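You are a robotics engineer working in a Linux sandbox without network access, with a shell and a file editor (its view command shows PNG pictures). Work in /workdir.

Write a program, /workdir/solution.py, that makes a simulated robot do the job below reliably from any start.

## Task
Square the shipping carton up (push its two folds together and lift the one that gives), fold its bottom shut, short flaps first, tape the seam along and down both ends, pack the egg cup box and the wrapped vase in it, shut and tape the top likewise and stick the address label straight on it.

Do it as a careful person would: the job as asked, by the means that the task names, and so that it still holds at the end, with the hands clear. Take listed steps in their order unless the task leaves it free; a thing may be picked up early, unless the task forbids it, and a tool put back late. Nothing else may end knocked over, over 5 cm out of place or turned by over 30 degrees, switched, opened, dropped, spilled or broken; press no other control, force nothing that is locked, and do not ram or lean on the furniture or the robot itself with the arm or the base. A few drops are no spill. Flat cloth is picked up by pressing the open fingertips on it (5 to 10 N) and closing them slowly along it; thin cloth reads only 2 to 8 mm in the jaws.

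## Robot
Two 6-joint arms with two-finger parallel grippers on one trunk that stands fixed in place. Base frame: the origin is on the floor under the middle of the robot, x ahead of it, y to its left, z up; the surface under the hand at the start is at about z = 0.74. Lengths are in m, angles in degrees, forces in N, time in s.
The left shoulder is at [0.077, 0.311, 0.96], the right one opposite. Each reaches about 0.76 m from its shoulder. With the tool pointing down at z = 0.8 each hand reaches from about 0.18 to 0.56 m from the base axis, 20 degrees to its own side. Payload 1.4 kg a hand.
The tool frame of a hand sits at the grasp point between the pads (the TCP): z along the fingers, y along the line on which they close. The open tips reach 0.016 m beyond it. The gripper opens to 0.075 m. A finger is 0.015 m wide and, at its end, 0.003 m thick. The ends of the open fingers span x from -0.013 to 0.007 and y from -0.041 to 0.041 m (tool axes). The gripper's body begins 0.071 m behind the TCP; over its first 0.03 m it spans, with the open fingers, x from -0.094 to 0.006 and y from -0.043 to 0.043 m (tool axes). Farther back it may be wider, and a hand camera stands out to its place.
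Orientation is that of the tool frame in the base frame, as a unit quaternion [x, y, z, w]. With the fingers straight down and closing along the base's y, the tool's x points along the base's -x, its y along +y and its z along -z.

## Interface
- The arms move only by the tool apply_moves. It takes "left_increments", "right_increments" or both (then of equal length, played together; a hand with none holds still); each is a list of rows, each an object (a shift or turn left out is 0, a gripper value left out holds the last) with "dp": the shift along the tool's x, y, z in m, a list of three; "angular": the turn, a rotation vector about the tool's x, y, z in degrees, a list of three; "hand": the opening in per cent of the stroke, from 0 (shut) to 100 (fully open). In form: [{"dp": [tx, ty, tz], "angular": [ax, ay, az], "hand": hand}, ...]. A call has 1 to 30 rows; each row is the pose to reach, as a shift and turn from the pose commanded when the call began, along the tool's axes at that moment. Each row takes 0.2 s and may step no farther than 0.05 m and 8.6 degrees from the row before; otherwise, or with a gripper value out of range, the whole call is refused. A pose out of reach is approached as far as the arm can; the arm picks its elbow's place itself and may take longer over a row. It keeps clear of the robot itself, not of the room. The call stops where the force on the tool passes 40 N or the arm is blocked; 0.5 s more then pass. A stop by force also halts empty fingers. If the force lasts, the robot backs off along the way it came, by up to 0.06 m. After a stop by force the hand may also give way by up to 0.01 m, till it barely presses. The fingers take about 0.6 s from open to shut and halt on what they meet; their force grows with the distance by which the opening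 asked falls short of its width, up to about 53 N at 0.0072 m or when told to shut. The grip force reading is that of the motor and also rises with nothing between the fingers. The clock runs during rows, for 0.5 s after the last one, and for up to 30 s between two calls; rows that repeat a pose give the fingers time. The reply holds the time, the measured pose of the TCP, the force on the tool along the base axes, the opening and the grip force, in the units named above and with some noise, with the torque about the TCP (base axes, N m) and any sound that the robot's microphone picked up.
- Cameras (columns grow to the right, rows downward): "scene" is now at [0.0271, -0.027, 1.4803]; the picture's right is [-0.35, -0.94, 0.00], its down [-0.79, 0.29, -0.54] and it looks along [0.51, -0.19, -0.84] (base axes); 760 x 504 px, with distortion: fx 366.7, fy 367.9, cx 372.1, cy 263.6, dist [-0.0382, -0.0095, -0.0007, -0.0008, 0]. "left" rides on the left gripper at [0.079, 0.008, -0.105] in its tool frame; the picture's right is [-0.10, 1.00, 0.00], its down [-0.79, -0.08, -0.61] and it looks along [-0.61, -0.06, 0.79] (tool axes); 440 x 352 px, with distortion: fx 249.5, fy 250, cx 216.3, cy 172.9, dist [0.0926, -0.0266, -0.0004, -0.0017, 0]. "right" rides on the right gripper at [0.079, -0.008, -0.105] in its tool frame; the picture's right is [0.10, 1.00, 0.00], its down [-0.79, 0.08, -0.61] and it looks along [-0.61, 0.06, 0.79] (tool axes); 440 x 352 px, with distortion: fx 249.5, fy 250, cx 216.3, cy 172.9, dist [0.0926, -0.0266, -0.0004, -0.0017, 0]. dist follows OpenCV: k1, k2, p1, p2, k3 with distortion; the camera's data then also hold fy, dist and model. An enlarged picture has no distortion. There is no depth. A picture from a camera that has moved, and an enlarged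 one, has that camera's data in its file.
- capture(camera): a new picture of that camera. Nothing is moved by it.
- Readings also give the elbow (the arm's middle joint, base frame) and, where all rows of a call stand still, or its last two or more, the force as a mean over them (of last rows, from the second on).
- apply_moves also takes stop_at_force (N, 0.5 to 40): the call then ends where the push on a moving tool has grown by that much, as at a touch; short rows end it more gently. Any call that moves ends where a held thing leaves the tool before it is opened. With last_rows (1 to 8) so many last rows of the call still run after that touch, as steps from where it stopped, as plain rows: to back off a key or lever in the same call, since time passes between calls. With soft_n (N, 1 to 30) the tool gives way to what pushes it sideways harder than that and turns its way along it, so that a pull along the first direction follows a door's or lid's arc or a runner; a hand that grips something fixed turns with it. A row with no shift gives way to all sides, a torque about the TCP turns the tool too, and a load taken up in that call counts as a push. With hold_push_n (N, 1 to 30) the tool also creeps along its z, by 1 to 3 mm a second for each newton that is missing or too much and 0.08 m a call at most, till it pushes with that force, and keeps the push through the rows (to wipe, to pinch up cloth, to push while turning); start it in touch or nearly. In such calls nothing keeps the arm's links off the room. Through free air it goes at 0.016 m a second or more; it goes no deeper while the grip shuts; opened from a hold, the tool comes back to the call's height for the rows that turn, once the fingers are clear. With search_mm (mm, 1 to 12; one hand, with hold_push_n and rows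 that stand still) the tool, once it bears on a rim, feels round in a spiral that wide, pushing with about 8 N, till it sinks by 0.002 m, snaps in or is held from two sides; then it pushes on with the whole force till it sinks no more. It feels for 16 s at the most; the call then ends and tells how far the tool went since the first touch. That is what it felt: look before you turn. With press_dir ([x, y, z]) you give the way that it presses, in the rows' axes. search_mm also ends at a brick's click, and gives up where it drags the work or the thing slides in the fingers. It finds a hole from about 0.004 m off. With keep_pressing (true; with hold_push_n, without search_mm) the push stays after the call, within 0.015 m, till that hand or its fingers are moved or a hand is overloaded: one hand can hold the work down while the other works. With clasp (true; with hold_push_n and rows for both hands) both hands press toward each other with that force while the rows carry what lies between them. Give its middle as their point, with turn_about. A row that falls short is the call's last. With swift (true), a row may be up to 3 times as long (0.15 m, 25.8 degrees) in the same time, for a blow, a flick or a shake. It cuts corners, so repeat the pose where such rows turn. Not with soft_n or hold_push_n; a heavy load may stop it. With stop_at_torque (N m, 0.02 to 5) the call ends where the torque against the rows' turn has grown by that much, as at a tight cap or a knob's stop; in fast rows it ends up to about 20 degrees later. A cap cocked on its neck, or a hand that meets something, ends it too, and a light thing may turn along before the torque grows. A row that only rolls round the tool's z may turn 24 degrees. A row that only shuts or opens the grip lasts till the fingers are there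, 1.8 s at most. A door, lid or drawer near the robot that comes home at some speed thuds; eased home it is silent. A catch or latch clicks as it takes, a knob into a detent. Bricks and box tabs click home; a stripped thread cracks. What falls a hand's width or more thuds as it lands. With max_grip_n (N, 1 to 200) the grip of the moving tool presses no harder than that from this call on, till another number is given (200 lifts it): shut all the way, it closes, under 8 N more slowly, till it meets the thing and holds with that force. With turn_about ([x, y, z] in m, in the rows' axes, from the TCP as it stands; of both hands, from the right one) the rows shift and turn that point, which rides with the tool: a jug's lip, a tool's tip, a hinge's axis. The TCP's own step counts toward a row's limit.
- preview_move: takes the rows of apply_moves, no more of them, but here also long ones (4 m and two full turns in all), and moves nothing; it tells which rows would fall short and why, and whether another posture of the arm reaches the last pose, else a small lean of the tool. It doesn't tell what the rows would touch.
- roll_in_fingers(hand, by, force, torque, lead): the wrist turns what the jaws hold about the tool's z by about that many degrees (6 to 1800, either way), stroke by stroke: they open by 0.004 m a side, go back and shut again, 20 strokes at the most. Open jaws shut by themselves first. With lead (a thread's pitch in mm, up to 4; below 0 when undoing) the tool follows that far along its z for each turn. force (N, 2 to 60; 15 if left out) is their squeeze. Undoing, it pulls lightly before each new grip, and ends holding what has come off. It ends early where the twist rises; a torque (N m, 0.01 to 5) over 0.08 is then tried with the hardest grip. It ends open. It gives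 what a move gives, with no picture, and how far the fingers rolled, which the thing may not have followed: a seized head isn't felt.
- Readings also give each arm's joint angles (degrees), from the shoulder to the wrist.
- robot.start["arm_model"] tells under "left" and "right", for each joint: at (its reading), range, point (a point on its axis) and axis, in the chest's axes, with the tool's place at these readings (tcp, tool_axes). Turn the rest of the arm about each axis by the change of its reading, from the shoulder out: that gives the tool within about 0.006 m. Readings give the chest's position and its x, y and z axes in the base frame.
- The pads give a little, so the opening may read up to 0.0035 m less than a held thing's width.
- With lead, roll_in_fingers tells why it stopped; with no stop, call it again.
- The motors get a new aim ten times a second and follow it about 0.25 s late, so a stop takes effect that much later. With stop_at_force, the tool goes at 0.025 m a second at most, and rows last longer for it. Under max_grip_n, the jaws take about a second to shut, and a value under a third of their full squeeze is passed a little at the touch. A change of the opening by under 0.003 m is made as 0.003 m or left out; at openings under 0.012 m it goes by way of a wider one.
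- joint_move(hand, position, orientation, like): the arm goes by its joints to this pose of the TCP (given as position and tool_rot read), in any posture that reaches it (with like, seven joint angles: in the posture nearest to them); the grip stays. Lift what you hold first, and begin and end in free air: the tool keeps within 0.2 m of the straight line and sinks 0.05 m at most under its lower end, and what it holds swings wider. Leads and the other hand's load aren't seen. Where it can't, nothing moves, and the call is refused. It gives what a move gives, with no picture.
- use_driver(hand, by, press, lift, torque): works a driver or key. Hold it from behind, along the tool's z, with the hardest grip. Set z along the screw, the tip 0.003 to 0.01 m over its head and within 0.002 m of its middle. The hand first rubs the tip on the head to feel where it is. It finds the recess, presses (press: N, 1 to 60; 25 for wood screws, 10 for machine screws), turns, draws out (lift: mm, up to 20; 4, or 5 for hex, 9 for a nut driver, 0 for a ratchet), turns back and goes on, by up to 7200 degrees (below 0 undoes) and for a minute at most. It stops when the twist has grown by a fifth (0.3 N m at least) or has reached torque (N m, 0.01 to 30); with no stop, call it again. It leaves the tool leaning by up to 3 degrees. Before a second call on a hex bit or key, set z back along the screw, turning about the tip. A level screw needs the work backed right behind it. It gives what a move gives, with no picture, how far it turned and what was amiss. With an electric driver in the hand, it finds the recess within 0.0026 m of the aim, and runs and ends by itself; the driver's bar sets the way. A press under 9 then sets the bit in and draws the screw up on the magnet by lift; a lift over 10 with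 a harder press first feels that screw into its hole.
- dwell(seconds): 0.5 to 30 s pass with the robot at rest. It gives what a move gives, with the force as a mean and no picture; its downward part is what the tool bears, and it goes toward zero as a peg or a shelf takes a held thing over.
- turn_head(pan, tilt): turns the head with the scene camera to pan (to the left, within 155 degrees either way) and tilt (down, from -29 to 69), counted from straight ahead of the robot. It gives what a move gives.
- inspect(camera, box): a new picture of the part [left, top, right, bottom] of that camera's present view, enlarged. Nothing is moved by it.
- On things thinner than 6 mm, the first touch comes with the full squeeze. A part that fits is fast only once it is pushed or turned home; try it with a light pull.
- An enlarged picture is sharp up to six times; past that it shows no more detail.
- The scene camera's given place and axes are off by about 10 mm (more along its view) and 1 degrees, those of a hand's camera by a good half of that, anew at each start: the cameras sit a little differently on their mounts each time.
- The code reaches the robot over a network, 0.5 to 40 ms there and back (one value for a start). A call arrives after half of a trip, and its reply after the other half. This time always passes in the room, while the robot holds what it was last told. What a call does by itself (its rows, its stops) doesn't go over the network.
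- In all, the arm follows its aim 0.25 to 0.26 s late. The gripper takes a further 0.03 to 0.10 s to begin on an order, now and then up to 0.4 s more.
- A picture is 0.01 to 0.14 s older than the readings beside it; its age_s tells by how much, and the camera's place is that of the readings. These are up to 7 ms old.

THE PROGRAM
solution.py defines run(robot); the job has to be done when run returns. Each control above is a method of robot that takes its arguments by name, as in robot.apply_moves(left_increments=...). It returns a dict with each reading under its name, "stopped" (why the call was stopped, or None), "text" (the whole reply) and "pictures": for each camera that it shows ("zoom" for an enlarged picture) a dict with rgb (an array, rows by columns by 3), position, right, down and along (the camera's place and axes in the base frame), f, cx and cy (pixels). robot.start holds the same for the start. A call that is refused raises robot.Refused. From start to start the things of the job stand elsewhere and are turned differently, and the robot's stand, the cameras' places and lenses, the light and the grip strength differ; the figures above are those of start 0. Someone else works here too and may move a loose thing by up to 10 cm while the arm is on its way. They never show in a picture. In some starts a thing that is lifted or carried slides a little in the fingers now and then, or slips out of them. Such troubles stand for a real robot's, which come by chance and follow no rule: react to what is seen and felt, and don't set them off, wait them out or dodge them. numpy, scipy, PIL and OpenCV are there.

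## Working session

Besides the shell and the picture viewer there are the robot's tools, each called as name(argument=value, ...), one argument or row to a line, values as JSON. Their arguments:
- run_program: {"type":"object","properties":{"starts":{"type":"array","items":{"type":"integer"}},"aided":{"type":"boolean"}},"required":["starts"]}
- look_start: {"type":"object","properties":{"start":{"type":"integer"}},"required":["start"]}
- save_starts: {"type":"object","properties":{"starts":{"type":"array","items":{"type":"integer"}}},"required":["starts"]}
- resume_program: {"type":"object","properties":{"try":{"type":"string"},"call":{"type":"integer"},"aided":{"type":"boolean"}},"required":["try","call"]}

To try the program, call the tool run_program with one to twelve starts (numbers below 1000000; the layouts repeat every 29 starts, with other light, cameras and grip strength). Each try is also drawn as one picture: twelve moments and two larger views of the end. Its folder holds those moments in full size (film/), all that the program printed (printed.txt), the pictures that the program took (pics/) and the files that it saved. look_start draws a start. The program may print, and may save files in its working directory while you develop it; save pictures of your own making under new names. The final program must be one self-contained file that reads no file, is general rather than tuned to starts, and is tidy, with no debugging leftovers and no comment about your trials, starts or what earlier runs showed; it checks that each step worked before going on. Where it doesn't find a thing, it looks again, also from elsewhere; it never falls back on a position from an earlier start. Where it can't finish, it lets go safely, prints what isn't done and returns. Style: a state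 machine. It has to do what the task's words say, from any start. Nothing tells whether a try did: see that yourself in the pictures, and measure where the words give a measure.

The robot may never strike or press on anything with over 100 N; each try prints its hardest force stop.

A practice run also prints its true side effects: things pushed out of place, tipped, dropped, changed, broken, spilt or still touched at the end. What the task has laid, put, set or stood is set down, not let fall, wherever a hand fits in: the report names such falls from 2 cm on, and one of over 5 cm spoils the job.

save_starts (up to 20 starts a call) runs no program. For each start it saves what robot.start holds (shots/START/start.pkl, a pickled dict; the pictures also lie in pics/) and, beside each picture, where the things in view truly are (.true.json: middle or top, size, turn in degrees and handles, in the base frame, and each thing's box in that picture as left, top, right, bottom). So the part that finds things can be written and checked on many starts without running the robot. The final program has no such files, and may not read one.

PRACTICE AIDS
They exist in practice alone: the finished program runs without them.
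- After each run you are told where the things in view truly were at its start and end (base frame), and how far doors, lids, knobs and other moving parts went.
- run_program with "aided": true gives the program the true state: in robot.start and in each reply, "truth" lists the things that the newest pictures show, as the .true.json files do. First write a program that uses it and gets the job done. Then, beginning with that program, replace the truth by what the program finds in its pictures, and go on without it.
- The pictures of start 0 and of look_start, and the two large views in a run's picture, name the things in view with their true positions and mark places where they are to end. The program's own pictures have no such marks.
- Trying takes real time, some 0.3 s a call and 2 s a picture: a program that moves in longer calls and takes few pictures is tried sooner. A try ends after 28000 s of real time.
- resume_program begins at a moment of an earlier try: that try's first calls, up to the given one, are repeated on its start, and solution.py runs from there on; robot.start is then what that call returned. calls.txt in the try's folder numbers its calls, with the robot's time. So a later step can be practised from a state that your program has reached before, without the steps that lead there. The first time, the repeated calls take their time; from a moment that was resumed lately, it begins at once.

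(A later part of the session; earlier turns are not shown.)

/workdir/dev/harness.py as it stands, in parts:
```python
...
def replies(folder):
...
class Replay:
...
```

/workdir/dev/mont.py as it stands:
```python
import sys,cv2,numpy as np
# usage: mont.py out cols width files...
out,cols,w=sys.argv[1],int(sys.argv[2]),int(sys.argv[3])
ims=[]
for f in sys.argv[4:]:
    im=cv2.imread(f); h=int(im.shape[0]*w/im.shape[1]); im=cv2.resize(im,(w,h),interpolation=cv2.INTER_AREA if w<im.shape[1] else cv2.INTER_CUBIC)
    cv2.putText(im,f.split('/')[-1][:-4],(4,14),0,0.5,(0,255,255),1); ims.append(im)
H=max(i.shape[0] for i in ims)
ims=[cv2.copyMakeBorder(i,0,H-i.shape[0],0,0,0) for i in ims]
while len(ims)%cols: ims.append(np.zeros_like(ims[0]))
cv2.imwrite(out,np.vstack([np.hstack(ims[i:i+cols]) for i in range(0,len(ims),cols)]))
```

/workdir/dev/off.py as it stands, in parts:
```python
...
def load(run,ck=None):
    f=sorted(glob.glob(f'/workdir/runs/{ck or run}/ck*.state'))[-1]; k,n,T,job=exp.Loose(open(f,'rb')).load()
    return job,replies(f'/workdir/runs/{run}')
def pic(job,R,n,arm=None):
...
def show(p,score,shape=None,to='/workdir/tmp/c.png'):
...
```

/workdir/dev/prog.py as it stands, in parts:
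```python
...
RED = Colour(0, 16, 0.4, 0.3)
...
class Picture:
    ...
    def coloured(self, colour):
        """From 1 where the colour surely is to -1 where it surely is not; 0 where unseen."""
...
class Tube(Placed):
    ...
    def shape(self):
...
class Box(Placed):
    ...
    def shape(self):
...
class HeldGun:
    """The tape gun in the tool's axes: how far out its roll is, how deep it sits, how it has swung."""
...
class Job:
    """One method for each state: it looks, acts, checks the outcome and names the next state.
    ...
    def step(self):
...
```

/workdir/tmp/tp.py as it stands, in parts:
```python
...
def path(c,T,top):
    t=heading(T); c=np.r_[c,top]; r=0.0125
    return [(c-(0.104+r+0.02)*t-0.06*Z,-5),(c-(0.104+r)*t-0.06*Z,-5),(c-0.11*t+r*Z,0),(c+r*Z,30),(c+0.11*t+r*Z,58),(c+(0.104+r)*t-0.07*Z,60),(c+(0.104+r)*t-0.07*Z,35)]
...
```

```bash
cd /workdir; for s in 20 14 22; do grep -h "lift_gun:18[23]\|gun_in_hand" runs/127_start$s/trace.txt | cut -c1-130; echo; done; grep -h "lift_gun\|gun_in_hand" runs/119_start19/trace.txt runs/119_start8/trace.txt | cut -c1-130 | head -50
```

```text
80 lift_gun:1826 | r [0.63,-0.377,0.829] d[-5,-3,-3] r2 F[-5,1,0] w74.2
82 lift_gun:1828 | r [0.659,-0.384,0.762] d[-4,0,-2] r1 F[-4,1,0] w74.2
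83 lift_gun:1829 | r [0.689,-0.393,0.804] d[4,0,6] r1 F[-5,1,0] w74.2
84 lift_gun:1829 | r [0.685,-0.391,0.798] d[0,1,1] r1 F[-1,0,0] w74.2
85 lift_gun:1830 | r [0.665,-0.384,0.743] d[-3,2,-3] r1 F[-5,0,1] w74.2
86 lift_gun:1830 | r [0.674,-0.387,0.748] d[7,-1,3] r2 F[1,0,0] w74.2
87 lift_gun:1830 | r [0.678,-0.39,0.742] d[1,0,0] r0 F[-3,2,1] w74.2
88 lift_gun:1830 | r [0.685,-0.394,0.74] d[-1,-1,-1] r0 F[-5,1,0] w74.4
89 lift_gun:1831 | r [0.689,-0.397,0.741] d[2,-4,0] r0 F[3,-1,5] w41.8
90 lift_gun:1833 | r [0.696,-0.4,0.765] d[1,-4,-1] r1 F[3,-1,5] w35.5
94 gun_in_hand False [ 0.093 -0.011  4.357]true out 0.096 deep -0.011 swing 4
95 gun_in_hand False [ 0.093 -0.011  4.302]true out 0.096 deep -0.011 swing 4

80 lift_gun:1826 | r [0.658,-0.347,0.829] d[-2,-1,-3] r1 F[-4,-1,0] w74.9
82 lift_gun:1828 | r [0.688,-0.352,0.763] d[-2,-1,0] r1 F[-4,1,0] w74.9
83 lift_gun:1830 | r [0.694,-0.351,0.747] d[-1,0,1] r0 F[-4,1,1] w74.9
84 lift_gun:1830 | r [0.708,-0.353,0.745] d[3,0,3] r1 F[-5,1,0] w74.9
85 lift_gun:1830 | r [0.706,-0.352,0.742] d[1,0,0] r0 F[2,-1,2] w74.9
86 lift_gun:1830 | r [0.72,-0.355,0.757] d[5,-1,15] r1 F[-4,-1,6] w74.9
87 lift_gun:1830 | r [0.711,-0.354,0.74] d[-4,0,-1] r1 F[-2,-1,6] w74.9
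88 lift_gun:1831 | r [0.717,-0.355,0.74] d[2,-1,-1] r1 F[1,-1,8] w42.2
89 lift_gun:1833 | r [0.724,-0.356,0.765] d[1,-1,-1] r1 F[2,-1,7] w36.2
93 gun_in_hand False [ 0.093 -0.014  4.278]true out 0.093 deep -0.009 swing 5
94 gun_in_hand False [ 0.093 -0.014  4.239]true out 0.093 deep -0.009 swing 5

64 lift_gun:1826 | r [0.599,-0.385,0.829] d[-4,0,-2] r2 F[-3,1,-1] w75.0
66 lift_gun:1828 | r [0.628,-0.392,0.761] d[-5,0,-2] r1 F[-4,0,0] w75.0
67 lift_gun:1829 | r [0.659,-0.399,0.8] d[2,-2,4] r1 F[-3,1,0] w75.0
68 lift_gun:1829 | r [0.659,-0.398,0.798] d[3,-1,2] r1 F[-2,0,1] w75.0
69 lift_gun:1829 | r [0.657,-0.397,0.796] d[1,0,0] r0 F[-2,0,0] w75.0
70 lift_gun:1830 | r [0.639,-0.392,0.746] d[1,0,1] r0 F[-3,2,1] w75.0
71 lift_gun:1830 | r [0.648,-0.395,0.742] d[1,0,0] r1 F[-4,1,1] w75.0
72 lift_gun:1830 | r [0.659,-0.398,0.743] d[1,-1,2] r0 F[-3,2,1] w75.0
73 lift_gun:1831 | r [0.662,-0.399,0.742] d[4,-2,1] r1 F[3,0,3] w41.4
74 lift_gun:1833 | r [0.67,-0.402,0.766] d[3,-2,1] r1 F[3,0,4] w35.3
78 gun_in_hand False [ 0.093 -0.016  5.653]true out 0.093 deep -0.011 swing 6
79 gun_in_hand False [ 0.092 -0.016  5.59 ]true out 0.093 deep -0.011 swing 6

294 lift_gun:1781 | r [0.598,-0.479,0.831] d[-3,0,0] r1 F[-4,2,-1] w74.9
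296 lift_gun:1783 | r [0.626,-0.488,0.763] d[-3,-1,0] r1 F[-4,2,0] w74.9
297 lift_gun:1784 | r [0.654,-0.496,0.802] d[2,-2,5] r1 F[-3,1,1] w74.9
298 lift_gun:1784 | r [0.653,-0.494,0.798] d[2,0,1] r1 F[-4,2,0] w74.9
299 lift_gun:1785 | r [0.632,-0.488,0.745] d[-2,0,0] r0 F[-2,1,1] w74.9
300 lift_gun:1785 | r [0.645,-0.494,0.744] d[1,-2,2] r1 F[-4,2,1] w74.9
301 lift_gun:1785 | r [0.645,-0.493,0.744] d[1,-2,2] r0 F[-4,1,1] w74.9
302 lift_gun:1785 | r [0.652,-0.495,0.744] d[-1,0,3] r0 F[-6,1,2] w74.9
303 lift_gun:1785 | r [0.653,-0.495,0.744] d[-1,0,3] r0 F[-5,1,3] w74.9
304 lift_gun:1786 | r [0.658,-0.496,0.744] d[4,-1,3] r0 F[0,-2,7] w41.4
305 lift_gun:1788 | r [0.666,-0.498,0.77] d[4,-2,4] r1 F[1,-2,6] w34.6
306 lift_gun:1794 | r [0.641,-0.486,0.821] d[3,4,-15] r2 F[4,-1,-4] w22.0
307 lift_gun:1800 | r [0.601,-0.474,0.904] d[6,2,-12] r1 F[3,-1,-3] w22.0
308 lift_gun:1801 | r [0.5,-0.251,1.045] d[0,-1,-5] r1 F[2,-1,-4] w22.0
320 gun_in_hand False [ 0.102 -0.012  2.186]true out 0.095 deep -0.009 swing 3
398 gun_in_hand False [ 0.103 -0.014  1.383]true out 0.095 deep -0.011 swing 3
455 gun_in_hand False [ 0.09  -0.013  1.497]true out 0.093 deep -0.009 swing 3
639 lift_gun:1781 | r [0.602,-0.467,0.83] d[-4,0,-1] r1 F[-4,3,-2] w74.9
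641 lift_gun:1783 | r [0.631,-0.478,0.763] d[-4,-1,0] r1 F[-3,2,1] w74.9
642 lift_gun:1784 | r [0.658,-0.486,0.802] d[2,-2,5] r1 F[-6,1,2] w74.9
643 lift_gun:1784 | r [0.658,-0.485,0.8] d[2,-1,3] r1 F[0,1,1] w74.9
644 lift_gun:1784 | r [0.656,-0.484,0.797] d[0,0,0] r0 F[-2,1,2] w74.9
645 lift_gun:1785 | r [0.638,-0.478,0.745] d[-1,0,0] r0 F[-4,2,0] w74.9
646 lift_gun:1785 | r [0.648,-0.481,0.744] d[-1,0,2] r0 F[-5,1,2] w74.9
647 lift_gun:1785 | r [0.658,-0.486,0.743] d[0,-1,2] r0 F[-4,2,2] w74.9
648 lift_gun:1786 | r [0.664,-0.488,0.744] d[6,-3,3] r1 F[2,-2,5] w41.4
649 lift_gun:1788 | r [0.671,-0.491,0.769] d[4,-3,3] r1 F[2,-2,4] w35.6
650 lift_gun:1794 | r [0.644,-0.479,0.822] d[2,0,-14] r1 F[5,-2,-5] w22.0
651 lift_gun:1800 | r [0.605,-0.465,0.906] d[5,1,-10] r1 F[3,-1,-3] w22.0
652 lift_gun:1801 | r [0.5,-0.251,1.045] d[0,-1,-5] r1 F[3,0,-4] w22.0
661 gun_in_hand False [ 0.097 -0.013  3.236]true out 0.095 deep -0.009 swing 4
721 gun_in_hand False [ 0.091 -0.014  2.324]true out 0.095 deep -0.009 swing 4
302 lift_gun:1781 | r [0.641,-0.364,0.831] d[-3,-1,0] r1 F[-4,0,0] w75.1
304 lift_gun:1783 | r [0.668,-0.371,0.763] d[-4,1,0] r1 F[-3,1,0] w75.1
305 lift_gun:1784 | r [0.697,-0.38,0.802] d[3,-1,5] r1 F[-5,1,0] w75.1
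306 lift_gun:1784 | r [0.696,-0.38,0.8] d[2,-1,3] r1 F[0,0,1] w75.1
307 lift_gun:1784 | r [0.693,-0.379,0.796] d[0,0,-1] r0 F[1,0,0] w75.1
308 lift_gun:1785 | r [0.675,-0.372,0.742] d[-2,1,-3] r1 F[-4,1,1] w75.1
309 lift_gun:1785 | r [0.683,-0.374,0.751] d[6,0,5] r1 F[-4,1,0] w75.1
310 lift_gun:1785 | r [0.686,-0.377,0.742] d[-1,0,0] r0 F[-4,0,2] w75.1
311 lift_gun:1785 | r [0.697,-0.379,0.742] d[1,0,0] r0 F[-4,1,2] w75.1
312 lift_gun:1786 | r [0.701,-0.382,0.742] d[5,-2,1] r1 F[4,-1,4] w41.9
313 lift_gun:1788 | r [0.708,-0.384,0.766] d[4,-1,0] r1 F[2,0,3] w36.0
314 lift_gun:1794 | r [0.676,-0.377,0.818] d[-4,-2,-18] r2 F[4,-1,-5] w21.8
315 lift_gun:1800 | r [0.638,-0.364,0.905] d[0,-3,-11] r1 F[4,-1,-3] w21.8
316 lift_gun:1801 | r [0.501,-0.251,1.047] d[1,-1,-3] r1 F[2,0,-5] w21.8
325 gun_in_hand False [ 0.102 -0.012 -4.328]true out 0.096 deep -0.008 swing -4
386 gun_in_hand False None
578 lift_gun:1781 | r [0.639,-0.364,0.831] d[-4,-3,0] r1 F[-4,0,0] w75.1
580 lift_gun:1783 | r [0.667,-0.371,0.762] d[-4,0,-1] r1 F[-4,2,0] w75.1
```

```bash
cd /workdir; cat dev/src/40_vision.py dev/src/48_eyes.py; ls runs/127_start26/pics | tail -12
```

```text
# -------------------------------------------------------------------------------------- vision

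Colour = collections.namedtuple("Colour", "hue hue_range saturation value")
BROWN = Colour(34, 13, 0.25, 0.1)
PINK = Colour(352, 14, 0.2, 0.5)
MINT = Colour(112, 42, 0.055, 0.6)
RED = Colour(0, 16, 0.4, 0.3)

Fit = collections.namedtuple("Fit", "values fill spill")
Blob = collections.namedtuple("Blob", "centre yaw length width")


def ramp(values):
    return np.clip(values, -1, 1).astype(np.float32)


def disc(radius):
    return cv2.getStructuringElement(cv2.MORPH_ELLIPSE, (2 * int(radius) + 1,) * 2)


def table_grey(rgb):
    """The colour of the bare table in a picture that mostly shows it."""
    pixels = cv2.blur(rgb, (5, 5)).reshape(-1, 3).astype(float)
    high, low = pixels.max(1), pixels.min(1)
    return np.median(pixels[(high - low < 0.2 * high) & (high > 75) & (high < 245)], axis=0)


class Picture:
    """An undistorted picture with the place of its camera, in colours relative to the table's."""

    def __init__(self, shot, grey, arm=None):
        self.shape, self.arm, self.reading = shot["rgb"].shape[:2], arm, arm and arm.reading
        self.lens = np.array([[shot["f"], 0, shot["cx"]], [0, shot["f"], shot["cy"]], [0, 0, 1]])
        self.given = shot["position"], np.column_stack([shot[name] for name in ("right", "down", "along")])
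        self.place(np.zeros(6))
        smooth = cv2.GaussianBlur((shot["rgb"] / grey).astype(np.float32), (0, 0), 0.9)
        self.hue, self.saturation, self.value = cv2.split(cv2.cvtColor(smooth, cv2.COLOR_RGB2HSV))
        red, green, _ = cv2.split(cv2.blur(shot["rgb"], (3, 3)).astype(np.float32))
        self.glare, self.blush = (np.maximum(red, green) > 247) & (self.saturation < 0.3), red - green
        self.hidden = np.zeros(self.shape, bool)
        if arm:
            self.hidden = cv2.dilate(((self.black() > 0) & (self.value < 0.45)).astype(np.uint8), disc(2)) > 0

    def place(self, mount):
        """Correct the camera's given pose by its arm's errors and by a shift and turn on its mount."""
        position, axes = self.given
        if self.arm:
            true_position, true_axes = self.arm.true_pose(self.reading)
            turn = true_axes @ self.arm.read_pose(self.reading[1])[1].T
            position, axes = true_position + turn @ (position - self.reading[0]), turn @ axes
        self.position = position + axes @ mount[:3]
        self.matrix = self.lens @ (axes @ turned(mount[3:])).T

    def project(self, points):
        pixels = (np.asarray(points) - self.position) @ self.matrix.T
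        return pixels[..., :2] / np.maximum(pixels[..., 2:], 0.02)

    def on_plane(self, pixels, z):
        rays = np.insert(np.asarray(pixels, float), 2, 1, axis=-1) @ np.linalg.inv(self.matrix).T
        return self.position + rays * (z - self.position[2]) / np.minimum(rays[..., 2:], -1e-3)

    def scale(self, point):
        """Pixels per metre at this point."""
        return self.lens[0, 0] / max((point - self.position) @ self.matrix[2], 0.02)

    def sample(self, image, points):
        pixels = self.project(points).astype(np.float32).reshape(1, -1, 2)
        values = cv2.remap(image, pixels, None, cv2.INTER_LINEAR)
        return values.reshape(np.shape(points)[:-1])

    def outline(self, parts):
        """The mask of a shape made of convex parts, each given by its corners."""
        mask = np.zeros(self.shape, np.uint8)
        for part in parts:
            corners = np.clip(self.project(part) * 16, -2e5, 2e5).round().astype(np.int32)
            cv2.fillConvexPoly(mask, cv2.convexHull(corners), 1, shift=4)
        return mask

    def hide(self, links):
        """Mark what these rods (end, end, radius) stand before."""
        mask = np.zeros(self.shape, np.uint8)
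        for start, end, radius in links:
            for point in np.linspace(start, end, 12):
                if (point - self.position) @ self.matrix[2] > 0.1:
                    cv2.circle(mask, self.project(point).astype(int), int(radius * self.scale(point)), 1, -1)
        self.hidden |= mask > 0

    def borrow(self, matrix, mask):
        """A mask from another picture taken at the same place, as it lies in this one."""
        mapping = self.matrix @ np.linalg.inv(matrix)
        return cv2.warpPerspective(mask.astype(np.uint8), mapping, self.shape[::-1]) > 0

    def coloured(self, colour):
        """From 1 where the colour surely is to -1 where it surely is not; 0 where unseen."""
        off = np.abs(wrap(self.hue - colour.hue))
        score = ramp(np.minimum.reduce([3 - 3 * off / colour.hue_range,
                                        2 * self.saturation / colour.saturation - 2,
                                        5 * self.value / colour.value - 5]))
        score[self.black() > 0] = -0.3
        score[self.hidden] = 0
        return score

    def black(self):
        return ramp(np.minimum((0.62 - self.value) / 0.1, (0.12 - self.saturation * self.value) / 0.04))

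    def white(self):
        score = ramp(np.minimum((self.value - 1.24) / 0.1, (0.2 - self.saturation) / 0.08))
        score[self.hidden] = 0
        return score

    def blobs(self, mask, z):
        """The patches of a mask as rectangles on the level z."""
        outlines, _ = cv2.findContours(mask.astype(np.uint8), cv2.RETR_EXTERNAL, cv2.CHAIN_APPROX_NONE)
        for outline in (outline for outline in outlines if len(outline) > 20):
            points = self.on_plane(outline[:, 0], z)[:, :2].astype(np.float32)
            centre, sides, yaw = cv2.minAreaRect(points)
            yield Blob(at_height(centre, z), yaw + 90 * (sides[1] > sides[0]), max(sides), min(sides))

    def fit(self, score, shape, start, spread, prior=20):
        """The values for which shape(*values) best covers the score map.

        A value that is one spread from its start costs as much as `prior` square millimetres
        of mismatch.  Also tells how well the shape is filled and how much colour lies round it.
        """
        start, spread = np.asarray(start, float), np.asarray(spread, float)
        scale = self.scale(np.vstack(shape(*start)).mean(0)) / 1000

        def cost(steps):
            covered = self.outline(shape(*(start + steps * spread)))
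            return prior * steps @ steps - np.vdot(score, covered.astype(np.float32)) / scale ** 2

        steps = np.zeros(len(start))
        for size in (1.0, -0.4, 0.15):
            simplex = steps + size * np.vstack([np.zeros(len(start)), np.eye(len(start))])
            steps = minimize(cost, steps, method="Nelder-Mead", options={
                "initial_simplex": simplex, "xatol": 0.02, "fatol": 3, "maxfev": 70 * len(start)}).x
        values = start + steps * spread
        inside = self.outline(shape(*values))
        around = cv2.dilate(inside, disc(12 * scale + 2)) > cv2.dilate(inside, disc(3 * scale + 1))
        seen = score != 0
        return Fit(values, *((score[part] > 0).sum() / max((seen & part).sum(), 0.3 * part.sum(), 1)
                             for part in (inside > 0, around)))


def finger_offset(picture, arm):
    """By how many pixels the shut fingertips lie off their read place, or None if not seen."""
    def wedge(margin):
        return [[arm.at([x, y, z]) for z, xs, half in ((0.016 + margin, (-0.0035, 0.003), 0.003),
                                                       (-0.006, (-0.019, 0.004), 0.008))
                 for x in (xs[0] - margin, xs[1] + margin) for y in (-half - margin, half + margin)]]

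    finger, surround = picture.outline(wedge(0)), picture.outline(wedge(0.005))
    behind = picture.outline([[arm.at([x, y, z]) for x in (-0.03, 0.012) for y in (-0.015, 0.015)
                               for z in (-0.006, -0.02)]])
    rim = surround * (1 - finger) * (1 - behind)
    left, top, width, height = cv2.boundingRect(surround)
    if not rim.any():
        return None
    pattern = (finger / finger.sum() - rim / rim.sum())[top:top + height, left:left + width]
    match = cv2.matchTemplate(picture.black(), pattern.astype(np.float32), cv2.TM_CCORR)
    near = cv2.circle(np.zeros(match.shape, np.uint8), (left, top),
                      int((0.02 if picture.arm else 0.05) * picture.scale(arm.at(TIP))), 1, -1)
    _, best, _, place = cv2.minMaxLoc(match, near)
    return np.subtract(place, (left, top)) if best > 1.3 else None


# ------------------------------------------------------------------------------ finding things

class Eyes:
    """Takes pictures and finds the things of the job in them."""

    TILT = 57
    PANS = (0, 20, -20)

    def __init__(self, rig):
        self.rig, self.pan, self.backdrop = rig, None, None
        self.lenses = {name: (shot["f"], shot["cx"], shot["cy"], *shot["rgb"].shape[1::-1])
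                       for name, shot in rig.robot.start["pictures"].items()}
        self.mounts, self.grey = {name: np.zeros(6) for name in self.lenses}, None

    def picture(self, arm=None, box=None):
        """A picture from the head or from a hand, whose camera changes its exposure all the time."""
        camera = arm.name if arm else "scene"
        box = box or [0, 0, *self.lenses[camera][3:]]
        shot = self.rig.call("inspect", camera=camera, box=box)["pictures"]["zoom"]
        if self.grey is None:
            self.grey = table_grey(shot["rgb"])
        picture = Picture(shot, table_grey(shot["rgb"]) if arm else self.grey, arm)
        picture.place(self.mounts[camera])
        if not arm:
            picture.hide(link for arm in self.rig.arms for link in arm.links())
        return picture

    def overview(self, pan=0):
        if pan != self.pan:
            self.rig.call("turn_head", pan=pan, tilt=self.TILT)
        picture = self.picture()
        self.pan, self.head = pan, picture.given
        return picture

    def look(self, point, size):
        """An enlarged picture from the head, `size` wide at the point."""
        f, cx, cy, width, height = self.lenses["scene"]
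        x, y, z = (point - self.head[0]) @ self.head[1]
        half = min(size * f / z / width, 1) * np.array([width, height]) / 2
        middle = np.clip([cx + f * x / z, cy + f * y / z], half, [width, height] - half)
        return self.picture(box=[int(value) for value in (*(middle - half), *(middle + half))])

    def search(self, name, guesses, measure):
        """Try the guesses that an overview gives, turning the head if none of them holds."""
        for pan in self.PANS:
            for guess in itertools.islice(guesses(self.overview(pan)), 3):
                found = measure(guess)
                if found:
                    if pan:
                        self.overview()
                    return found
        self.overview()
        raise Trouble(f"the {name} is not to be seen")

    @staticmethod
    def patches(picture, mask, high, length, width):
        """The patches on the table that are of about this size, the likeliest first."""
        def misfit(blob):
            return abs(np.log(max(blob.length, 1e-3) / length)) + abs(np.log(max(blob.width, 1e-3) / width))

        return sorted((blob for blob in picture.blobs(mask, TABLE + high)
                       if 0.1 < blob.centre[0] < 1 and abs(blob.centre[1]) < 0.8 and misfit(blob) < 1),
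                      key=misfit)

    # The carton

    def card(self, picture):
        score = picture.coloured(BROWN)
        if self.backdrop and not picture.arm:
            score[picture.borrow(*self.backdrop)] = 0
        return score

    def note_backdrop(self, flat):
        """Remember what else is brown, so that it is not taken for the carton."""
        picture = self.overview()
        other = (picture.coloured(BROWN) > 0) > cv2.dilate(picture.outline(flat.shape()), disc(4))
        self.backdrop = picture.matrix, cv2.dilate(other.astype(np.uint8), disc(3))

    def measure_tube(self, guess, free=True):
        picture = self.look(guess.centre + 0.04 * Z, 0.7)
        score, fits = self.card(picture), []
        for angle in (guess.angle, 2, 45, 85) if free else (guess.angle,):
            fits.append(picture.fit(score, lambda *values: Tube(*values).shape(),
                                    (*guess.point[:2], guess.yaw, angle), (0.03, 0.03, 10, 15 if free else 0.1)))
        fit = max(fits, key=lambda fit: fit.fill - fit.spill - (not -10 < fit.values[3] < 130))
        if fit.fill < 0.9 or fit.spill > 0.15 or not -10 < fit.values[3] < 130:
            return None
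        tube = Tube(*fit.values)
        return tube if free else self.right_way_round(picture, tube)

    @staticmethod
    def right_way_round(picture, flat):
        """The slits between the flaps of a flat carton show which fold is which."""
        def slit(along):
            across = np.r_[np.linspace(-0.11, -0.065, 12), np.linspace(0.065, 0.11, 12)]
            values = picture.sample(picture.value, np.array(
                [[flat.at(along + step, side, 0.011) for side in across]
                 for step in np.linspace(-0.01, 0.01, 21)]))
            return np.mean(1 - values.min(0) / np.median(values, axis=0))

        if slit(SHORT) > slit(LONG):
            return flat
        return Tube(*flat.at(LONG + SHORT)[:2], wrap(flat.yaw + 180))

    def find_flat(self):
        def guesses(picture):
            for blob in self.patches(picture, self.card(picture) > 0, 0.007, 0.345, 0.25):
                yield Tube(*(blob.centre - 0.17 * heading(blob.yaw))[:2], blob.yaw)

        return self.search("flat carton", guesses, lambda guess: self.measure_tube(guess, free=False))

    def find_tube(self, guess):
        """The lying carton, however far it is open."""
        def guesses(picture):
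            for blob in self.patches(picture, self.card(picture) > 0, 0.05, 0.33, 0.3):
                yield Tube(*(guess.point + blob.centre - guess.centre)[:2], guess.yaw, guess.angle)

        return self.measure_tube(guess) or self.search("carton", guesses, self.measure_tube)

    def measure_box(self, guess):
        def box(x, y, yaw, skew, *flaps):
            return Box(x, y, yaw, guess.high, skew, flaps)

        picture = self.look(guess.at(up=0.11), 0.62)
        score = self.card(picture)
        if min(guess.flaps) > 65:
            score[(self.paper(picture, guess.point) > 0) & (picture.outline(guess.shape()) > 0)] = 0
        fit = picture.fit(score, lambda *values: box(*values, guess.skew, *guess.flaps).shape(),
                          (*guess.point[:2], guess.yaw), (0.03, 0.03, 15))
        fit = picture.fit(score, lambda *values: box(*values).shape(),
                          (*fit.values, guess.skew, *guess.flaps), (0.006, 0.006, 4, 3, 14, 14, 14, 14))
        return box(*fit.values) if fit.fill > 0.85 and fit.spill < 0.15 else None

    def find_box(self, guess):
        def guesses(picture):
            for blob in self.patches(picture, self.card(picture) > 0, guess.high / 2, 0.26, 0.22)[:1]:
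                for turn in (0, 45, -45):
                    yield Box(*blob.centre[:2], guess.yaw + turn, guess.high, guess.skew, guess.flaps)

        return self.measure_box(guess) or self.search("standing carton", guesses, self.measure_box)

    # The wares, the label and the tape gun

    @staticmethod
    def wrapping(picture, ware):
        """Where the ware's colour is; in a hand camera's glare, pink keeps a blush and mint turns white."""
        score = picture.coloured(ware.colour)
        if picture.arm:
            washed = ramp(picture.blush / 9 - 1) * (-0.5 if ware == VASE else 1)
            score = np.where(picture.glare, washed, score)
        if ware == VASE:
            score[picture.coloured(BROWN) > -0.5] = 0
        return score

    def item_guesses(self, picture, ware):
        mask = (self.wrapping(picture, ware) > 0) & (picture.coloured(ware.colour) > -1)
        mask = cv2.morphologyEx(mask.astype(np.uint8), cv2.MORPH_OPEN, disc(2))
        if ware == VASE:
            reach = 0.028 * picture.scale(picture.on_plane(np.array(picture.shape[::-1]) / 2, TABLE))
            band = (picture.coloured(BROWN) > -0.5) & (cv2.dilate(mask, disc(reach)) > 0)
            mask = cv2.morphologyEx(mask | band, cv2.MORPH_CLOSE, disc(2))
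        for blob in self.patches(picture, mask, 0.025, ware.size[0] + 0.01, ware.size[1] + 0.015):
            yield Item(ware, *blob.centre[:2], blob.yaw)

    def measure_item(self, guess, picture=None):
        ware = guess.ware
        picture = picture or self.look(guess.centre, 0.35)
        score = self.wrapping(picture, ware)
        fit = max((picture.fit(score, lambda *values: Item(ware, *values).shape(),
                               (*guess.point[:2], guess.yaw + turn), (0.015, 0.015, 20), prior=3)
                   for turn in (0, 60, -60)), key=lambda fit: fit.fill - fit.spill)
        return Item(ware, *fit.values) if fit.fill > 0.72 and fit.spill < 0.2 else None

    def find_item(self, ware):
        return self.search(ware.name, lambda picture: self.item_guesses(picture, ware), self.measure_item)

    def item_under(self, arm, guess):
        """The item as the camera of a hand above it sees it, or None."""
        picture = self.picture(arm)
        for guess in itertools.chain([guess], self.item_guesses(picture, guess.ware)):
            found = self.measure_item(guess, picture)
            if found:
                return found
        return None

    def look_in(self, box):
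        """A picture of the carton, and the mask of its mouth when it is open."""
        picture = self.look(box.at(up=0.08), 0.4)
        mouth = cuboid(box.at(up=Box.ON_BOTTOM + FLAP), rot(Z, box.yaw), (LONG, SHORT, 0))
        return picture, picture.outline([mouth]) > 0

    def stands_open(self, box):
        """Whether the head looks into the carton's shade, not onto a shut end."""
        picture, mouth = self.look_in(box)
        return np.median(picture.value[mouth]) < 0.78

    def shows_inside(self, ware, box):
        """Whether this ware is seen in the shade of the open carton."""
        picture, mouth = self.look_in(box)
        shaded = picture.coloured(ware.colour._replace(value=0.25)) > 0
        area = (mouth & shaded).sum() / picture.scale(box.at(up=0.05)) ** 2
        return area > 0.07 * ware.size[0] * ware.size[1]

    def tape_depth(self, box):
        """How far down the carton's near end the tape reaches."""
        depths, edge = np.arange(0.014, 0.062, 0.002), box.at(-LONG / 2 - 0.002, 0, box.high)
        picture = self.look(edge - 0.04 * Z, 0.3)
        left, middle, right = picture.sample(picture.saturation, np.array(
            [[[edge + (across + step) * box.ey - depth * Z for step in np.linspace(-0.01, 0.01, 9)]
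              for depth in depths] for across in (0.046, 0, -0.046)])).mean(2)
        return min(depths[middle - (left + right) / 2 < 0.1], default=depths[-1])

    @staticmethod
    def paper(picture, point):
        score = np.maximum(picture.white(), picture.coloured(RED))
        return cv2.morphologyEx(score, cv2.MORPH_CLOSE, disc(0.007 * picture.scale(point)))

    def measure_label(self, guess, picture=None):
        picture, high = picture or self.look(guess.centre, 0.3), guess.centre[2] - TABLE
        fit = picture.fit(self.paper(picture, guess.centre), lambda *values: Label(*values, high).shape(),
                          (*guess.point[:2], guess.yaw), (0.015, 0.015, 10), prior=3)
        if fit.fill < (0.7 if picture.arm else 0.88) or fit.spill > 0.2:
            return None
        label = Label(*fit.values, high)
        near, far = picture.sample(picture.coloured(RED), np.array(
            [[label.at(along, across, high) for across in np.linspace(-0.032, 0.032, 17)]
             for along in (-0.05, 0.05)])).mean(1)
        return label if far > near else Label(*label.point[:2], wrap(label.yaw + 180), high)

    def find_label(self):
        def guesses(picture):
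            mask = self.paper(picture, np.array([0.45, 0, TABLE])) > 0
            for blob in self.patches(picture, mask, Label.ON_FEEDER, Label.LENGTH, Label.WIDTH):
                yield Label(*blob.centre[:2], blob.yaw)

        return self.search("label", guesses, self.measure_label)

    def label_in_hand(self, arm, roll):
        """How the hand, rolled by `roll`, holds the label, or None if it is not seen there."""
        middle = arm.at(TIP + 0.04 * Z)
        picture = self.look(middle, 0.28)
        fit = picture.fit(self.paper(picture, middle), lambda *values: HeldLabel(roll, *values).shape(arm),
                          (0, HeldLabel.DEEP, 0, 10), (0.008, 0.005, 5, 10), prior=3)
        return HeldLabel(roll, *fit.values) if fit.fill > 0.6 and fit.spill < 0.4 else None

    def measure_gun(self, guess, picture=None):
        picture = picture or self.look(guess.at(0.05, 0, 0.04), 0.5)
        fit = picture.fit(picture.coloured(RED), lambda *values: Gun(*values).shape(),
                          (*guess.point[:2], guess.yaw), (0.015, 0.015, 8), prior=3)
        return Gun(*fit.values) if fit.fill > 0.8 and fit.spill < 0.25 else None

    def find_gun(self):
        def guesses(picture):
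            score = picture.coloured(RED)
            for hub in self.patches(picture, score > 0, Gun.MIDDLE + 0.025, 0.076, 0.076):
                yield max((Gun(*hub.centre[:2], yaw) for yaw in range(-180, 180, 6)),
                          key=lambda gun: (score * picture.outline(gun.shape())).sum())

        return self.search("tape gun", guesses, self.measure_gun)

    def gun_in_hand(self, arm, guess):
        """How the hand holds the tape gun, or None if it is not seen there."""
        picture = self.look(arm.at(guess.origin / 2), 0.45)
        fit = picture.fit(picture.coloured(RED), lambda *values: HeldGun(*values).shape(arm),
                          guess.values, (0.015, 0.005, 6), prior=10)
        return HeldGun(*fit.values) if fit.fill > 0.4 and fit.spill < 0.25 else None


class Calibration:
    """Works out how the cameras sit on their mounts and how far the arms are off their readings.

    It uses the rim of the flat carton as all three cameras see it, and the shut fingertips.
    """

    SPREADS = np.r_[0.01, 0.01, 0.015, 1, 1, 1, 0.03, 0.03, 5,
                    np.tile([0.005, 0.005, 0.007, 0.6, 0.6, 0.6,
                             0.2, 0.3, 0.5, 3, 2, 2.5, 0.003, 0.003, 0.0015], 2)]
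    # Points on the rim of the upper face (along, across, up), and the way out from each.
    RIM, OUT = np.array(
        [[(along, side * 0.123, 0.0074 + min(along, SHORT) * sin(2)), side * Y]
         for side in (-1, 1) for along in np.linspace(0.02, 0.32, 10)]
        + [[(0.17 + side * (0.172 if abs(across) < 0.05 else 0.168), across, 0.01 + side * 0.0025), side * X]
           for side in (-1, 1) for across in (-0.11, -0.09, -0.07, -0.03, 0, 0.03, 0.07, 0.09, 0.11)]
    ).transpose(1, 0, 2)

    def __init__(self, eyes, flat):
        self.eyes, self.guess, self.views, self.rims, self.tips = eyes, flat, [], [], []

    def add_carton(self, picture):
        card = self.eyes.card(picture)
        face = (card > 0) & (picture.outline(self.guess.shape()) > 0)
        if face.any():
            lit = ramp(10 * picture.value / np.median(picture.value[face]) - 7.5)
            self.views.append((picture, np.where(picture.hidden, 0, np.minimum(card, lit))))

    def add_tip(self, picture, arm):
        offset = finger_offset(picture, arm)
        if offset is not None:
            self.tips.append((picture, arm, arm.reading, picture.project(arm.at(TIP)) + offset))

    def trace(self, picture, score, reach):
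        """Which points of the rim show within this reach of their place, and at which pixels."""
        axes, steps = rot(Z, self.flat.yaw), np.arange(-reach, reach, 0.0005)
        lines = self.flat.point + (self.RIM[:, None] + steps[:, None] * self.OUT[:, None]) @ axes.T
        found = {}
        for index, profile in enumerate(picture.sample(score, lines)):
            edge = np.argmax(np.cumsum(profile))
            if (12 <= edge < len(steps) - 12 and profile[edge - 12:edge - 5].min() > 0.5
                    and profile[edge + 6:edge + 13].max() < -0.5):
                found[index] = picture.project(lines[index, edge:edge + 2].mean(0))
        return picture, list(found), np.reshape(list(found.values()), (-1, 2))

    def apply(self, steps):
        """Set these errors, and give how far the sightings are then off, in millimetres."""
        values, mounts = steps * self.SPREADS, self.eyes.mounts
        mounts["scene"] = values[:6]
        for arm, own in zip(self.eyes.rig.arms, values[9:].reshape(2, -1)):
            mounts[arm.name] = own[:6]
            arm.calibrate(own[6:12], own[12:])
        for picture in {sighting[0] for sighting in self.views + self.tips}:
            picture.place(mounts[picture.arm.name if picture.arm else "scene"])
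        self.flat = Tube(*(values[6:9] + (*self.guess.point[:2], self.guess.yaw)))
        misses = [[]]
        for picture, indices, pixels in self.rims:
            seen = picture.on_plane(pixels, TABLE + self.RIM[indices, 2:]) - self.flat.point
            misses.append(((seen @ rot(Z, self.flat.yaw) - self.RIM[indices]) * self.OUT[indices]).sum(1))
        for picture, arm, reading, pixel in self.tips:
            position, axes = arm.true_pose(reading)
            tip = position + axes @ TIP
            misses.append((picture.project(tip) - pixel) / picture.scale(tip))
        return 1000 * np.concatenate(misses)

    def solve(self):
        """Apply the errors that fit best; False, with none applied, if the sightings disagree."""
        def residuals(steps):
            misses = self.apply(steps)
            return np.r_[misses / (1 + (misses / 2) ** 2) ** 0.3, steps]

        steps = none = np.zeros(len(self.SPREADS))
        self.apply(steps)
        for reach in (0.06, 0.02, 0.012):
            self.rims = [self.trace(picture, score, reach) for picture, score in self.views]
            steps = least_squares(residuals, steps, diff_step=1e-4, ftol=1e-4).x
            misses = np.abs(self.apply(steps))
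        good = (sum(len(indices) > 12 for _, indices, _ in self.rims) >= 3 and len(self.tips) >= 4
                and np.percentile(misses, 80) < 3)
        if not good:
            self.apply(none)
        return good


117_zoom.json
117_zoom.png
133_zoom.json
133_zoom.png
134_zoom.json
134_zoom.png
152_zoom.json
152_zoom.png
153_zoom.json
153_zoom.png
156_scene.json
156_scene.png
```

```bash
cd /workdir; cat dev/off.py; sed -n 1,80p dev/harness.py; grep -n "class HeldGun" -A16 dev/src/45_things.py; python3 dev/mont.py tmp/c.png 2 760 runs/127_start26/pics/133_zoom.png runs/127_start22/pics/$(ls runs/127_start22/pics | grep zoom.png | sed -n '30p'); ls runs/127_start26/pics | grep png | tr '\n' ' '
```

```text
"offline: rebuild the Picture of a call of a run"
import sys,glob,pickle; sys.path.insert(0,'/workdir/dev')
from prog import *
from harness import *
import exp
def load(run,ck=None):
    f=sorted(glob.glob(f'/workdir/runs/{ck or run}/ck*.state'))[-1]; k,n,T,job=exp.Loose(open(f,'rb')).load()
    return job,replies(f'/workdir/runs/{run}')
def pic(job,R,n,arm=None):
    for name,m,r in R:
        if m<=n and 'left_position' in r:
            for a in job.rig.arms: a.read(r)
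        if m==n: shot=r['pictures']['zoom']
    arm=arm and getattr(job.rig,arm); cam=arm.name if arm else 'scene'
    p=Picture(shot,table_grey(shot['rgb']) if arm else (job.eyes.greys['scene'] if hasattr(job.eyes,'greys') else job.eyes.grey),arm); p.place(job.eyes.mounts[cam]); p.rgb=shot['rgb']
    if not arm: p.hide(l for a in job.rig.arms for l in a.links())
    return p
def show(p,score,shape=None,to='/workdir/tmp/c.png'):
    a=p.rgb[:,:,::-1].copy(); b=cv2.cvtColor(((score+1)*127).astype(np.uint8),cv2.COLOR_GRAY2BGR)
    if shape is not None:
        c,_=cv2.findContours(p.outline(shape),cv2.RETR_EXTERNAL,cv2.CHAIN_APPROX_NONE)
        for i in(a,b): cv2.drawContours(i,c,-1,(0,255,0),1)
    im=np.hstack([a,b])
    if to: cv2.imwrite(to,im)
    return im
import re, pickle, json, numpy as np, cv2, os, glob
np.set_printoptions(precision=3,suppress=True,linewidth=170)
class Proxy:
    "counts calls, keeps the newest truth, records replies"
    def __init__(s,robot,n=0):
        s.r=robot; s.n=n; s.truth={}; s.start=robot.start; s.Refused=robot.Refused; s.replay=getattr(robot,'replay',0) is True
        s.log=open('log.state','wb') if not s.replay else None; s.seen=set(); s.texts=open('texts.txt','w',buffering=1) if not s.replay else None; s.take('start',robot.start)
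    def take(s,name,r):
        for t in r.get('truth') or []: s.truth[t['name']]=t
        for line in r.get('text','').splitlines():
            if 'leant' in line or 'out of reach' in line: print('  !',s.n,line[:200])
            if 'heard' in line and line.replace('rip','').strip(' ,')[-1]!=':': print('  ~',s.n,line[:120])
        if name in('apply_moves','joint_move') and not s.replay:
            for line in r.get('text','').splitlines():
                key=re.sub(r'[-0-9.,\[\] ]+','#',line)
                if key not in s.seen: s.seen.add(key); print(s.n,line[:300],file=s.texts)
        if s.log:
            k={a:b for a,b in r.items() if a not in('text','arm_model')}
            k['pictures']={c:dict(p,rgb=p['rgb'][::40,::40].copy(),shape=p['rgb'].shape) for c,p in (r.get('pictures') or {}).items()}
            pickle.dump((name,s.n,k),s.log); s.log.flush()
        s.last=r; return r
    def __getattr__(s,name):
        def f(**k):
            s.n+=1
            return s.take(name,getattr(s.r,name)(**k))
        return f
def replies(folder):
    f=open(folder+'/log.state','rb'); out=[]; files=sorted(glob.glob(folder+'/pics/*_zoom.png'),key=lambda n:int(os.path.basename(n).split('_')[0]))
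    while True:
        try: name,n,r=pickle.load(f)
        except EOFError: return out
        for c,p in r['pictures'].items():
            if c=='zoom' and name!='start':
                while files:
                    fn=files.pop(0); im=cv2.imread(fn)[:,:,::-1]
                    if im.shape==p['shape'] and np.abs(im[::40,::40].astype(int)-p['rgb']).mean()<1: p['rgb']=np.ascontiguousarray(im); p['file']=fn; break
                else: return out
            else: p['rgb']=np.zeros(p['shape'],np.uint8)
        out.append((name,n,r))
class Replay:
    replay=True; Refused=KeyError
    def __init__(s,folder): s.all=replies(folder); s.start=s.last=s.all.pop(0)[2]
    def __getattr__(s,name):
        def f(**k):
            if name!='inspect' and s.all[0][0]=='inspect': return dict(s.last,stopped=None)
            while s.all[0][0]!=name: s.last=s.all.pop(0)[2]
            r=s.all.pop(0)[2]
            if name!='inspect': s.last=r
            return r
        return f
158:class HeldGun:
159-    """The tape gun in the tool's axes: how far out its roll is, how deep it sits, how it has swung."""
160-
161-    OUT = 0.095
162-
163-    def __init__(self, out=OUT, deep=0.0, swing=0.0):
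164-        self.values, self.swing = (out, deep, swing), rot(Y, swing)
165-        self.origin, self.axes = deep * Z + self.swing @ (out, -0.024, 0), self.swing @ np.diag([-1, 1, -1])
166-        self.roller = self.origin + self.axes @ Gun.ROLLER
167-
168-    def shape(self, arm):
169-        return Gun.red_parts(arm.at(self.origin), arm.axes @ self.axes)
170-
171-
000_left.png 000_right.png 000_scene.png 003_zoom.png 004_zoom.png 005_zoom.png 008_zoom.png 010_zoom.png 015_zoom.png 017_zoom.png 021_zoom.png 022_zoom.png 025_zoom.png 026_zoom.png 028_zoom.png 029_zoom.png 031_zoom.png 032_zoom.png 038_zoom.png 039_zoom.png 040_zoom.png 041_zoom.png 042_zoom.png 043_zoom.png 044_zoom.png 046_zoom.png 047_zoom.png 051_zoom.png 060_zoom.png 061_zoom.png 065_zoom.png 087_zoom.png 088_zoom.png 092_zoom.png 112_zoom.png 113_zoom.png 117_zoom.png 133_zoom.png 134_zoom.png 152_zoom.png 153_zoom.png 156_scene.png 
```

```bash
cd /workdir; python3 dev/mont.py tmp/c.png 2 760 runs/127_start26/pics/133_zoom.png runs/127_start26/pics/134_zoom.png; grep -n gun_in_hand runs/127_start26/trace.txt
```

```text
92:110 gun_in_hand False [ 0.1    0.007 -5.95 ]true out 0.103 deep -0.008 swing 9
93:111 gun_in_hand False [ 0.1    0.01  -8.478]true out 0.102 deep -0.008 swing 9
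```

View /workdir/tmp/c.png

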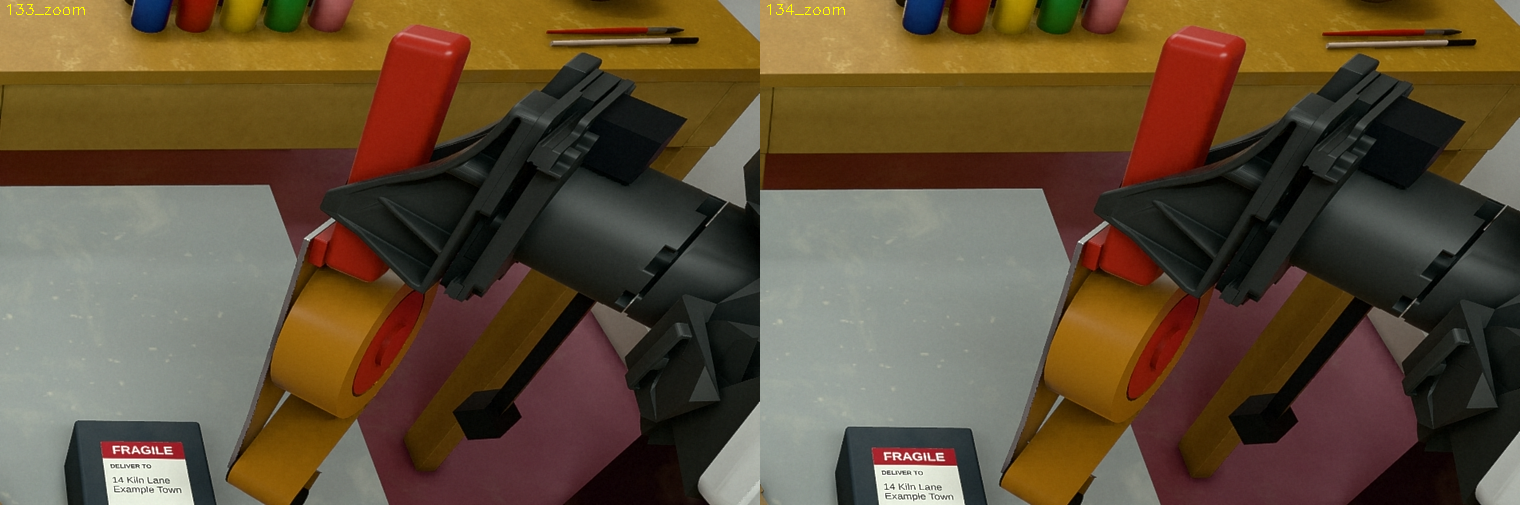

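```bash
cd /workdir; cat >> dev/off.py <<'EOF'
def surveyed(run):
    "job after a replayed survey"
    import os
    f=f'/workdir/tmp/sv_{run}.pkl'
    if not os.path.exists(f):
        job=Job(Replay(f'/workdir/runs/{run}')); job.step(); job.rig.robot=None; pickle.dump(job,open(f,'wb'))
    return pickle.load(open(f,'rb')),replies(f'/workdir/runs/{run}')
EOF
cat > tmp/g1.py <<'EOF'
import sys; sys.path.insert(0,'/workdir/dev')
from off import *
job,R=surveyed('127_start26'); p=pic(job,R,110); a=job.rig.right
sc=p.coloured(RED)
im=[show(p,sc,HeldGun(0.1,0.007,-5.95).shape(a),None),show(p,sc,HeldGun(0.103,-0.008,9).shape(a),None)]
cv2.imwrite('/workdir/tmp/c.png',np.vstack(im))
for n,(x,y) in dict(handle=(410,100),hub=(390,345),hub2=(375,370),floor=(560,380),floor2=(150,168),floor3=(300,180)).items(): print(n,p.hue[y,x],p.saturation[y,x],p.value[y,x])
EOF
python3 tmp/g1.py
```

```text
Traceback (most recent call last):
  File "/workdir/tmp/g1.py", line 3, in <module>
    job,R=surveyed('127_start26'); p=pic(job,R,110); a=job.rig.right
          ~~~~~~~~^^^^^^^^^^^^^^^
  File "/workdir/dev/off.py", line 31, in surveyed
    job=Job(Replay(f'/workdir/runs/{run}')); job.step(); job.rig.robot=None; pickle.dump(job,open(f,'wb'))
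                                             ~~~~~~~~^^
  File "/workdir/dev/prog.py", line 2190, in step
    self.state, self.trouble = getattr(self, self.state.name.lower())(), None
                               ~~~~~~~~~~~~~~~~~~~~~~~~~~~~~~~~~~~~~~^^
  File "/workdir/dev/prog.py", line 2227, in survey
    rig.aside()
    ~~~~~~~~~^^
  File "/workdir/dev/prog.py", line 477, in aside
    self.fly({arm: Goal([0.21, 0.56 * arm.side, 1.0], aim(60 * arm.side, 55))
    ~~~~~~~~^^^^^^^^^^^^^^^^^^^^^^^^^^^^^^^^^^^^^^^^^^^^^^^^^^^^^^^^^^^^^^^^^
  File "/workdir/dev/prog.py", line 428, in fly
    self.move(*legs, speed=0.22, turn=40, by_joints=True)
    ~~~~~~~~~^^^^^^^^^^^^^^^^^^^^^^^^^^^^^^^^^^^^^^^^^^^^
  File "/workdir/dev/prog.py", line 357, in move
    self._send(self._spread(commands), options)
    ~~~~~~~~~~^^^^^^^^^^^^^^^^^^^^^^^^^^^^^^^^^
  File "/workdir/dev/prog.py", line 403, in _send
    self._check_reached(arm, len(rows[:self.ROWS]), reply["text"])
                                                    ~~~~~^^^^^^^^
KeyError: 'text'
```

View /workdir/tmp/c.png

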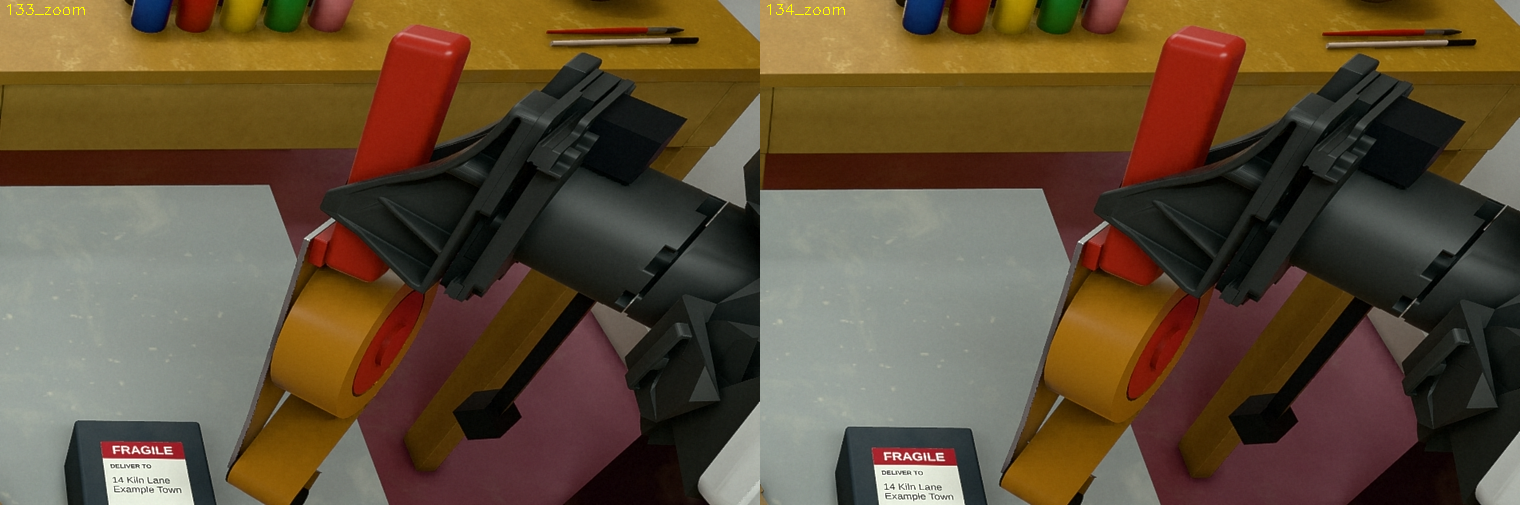

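```bash
cd /workdir; sed -i "s/        out.append((name,n,r))/        r['text']=''; out.append((name,n,r))/" dev/harness.py; python3 tmp/g1.py
```

```text
handle 7.2304926 0.9067138 0.98129106
hub 5.5769305 0.9171431 0.8230556
hub2 8.543752 0.94623566 0.793879
floor 346.49573 0.4380804 0.6414403
floor2 17.851683 0.84181774 0.44817817
floor3 3.4203367 0.55256814 0.5032906
```

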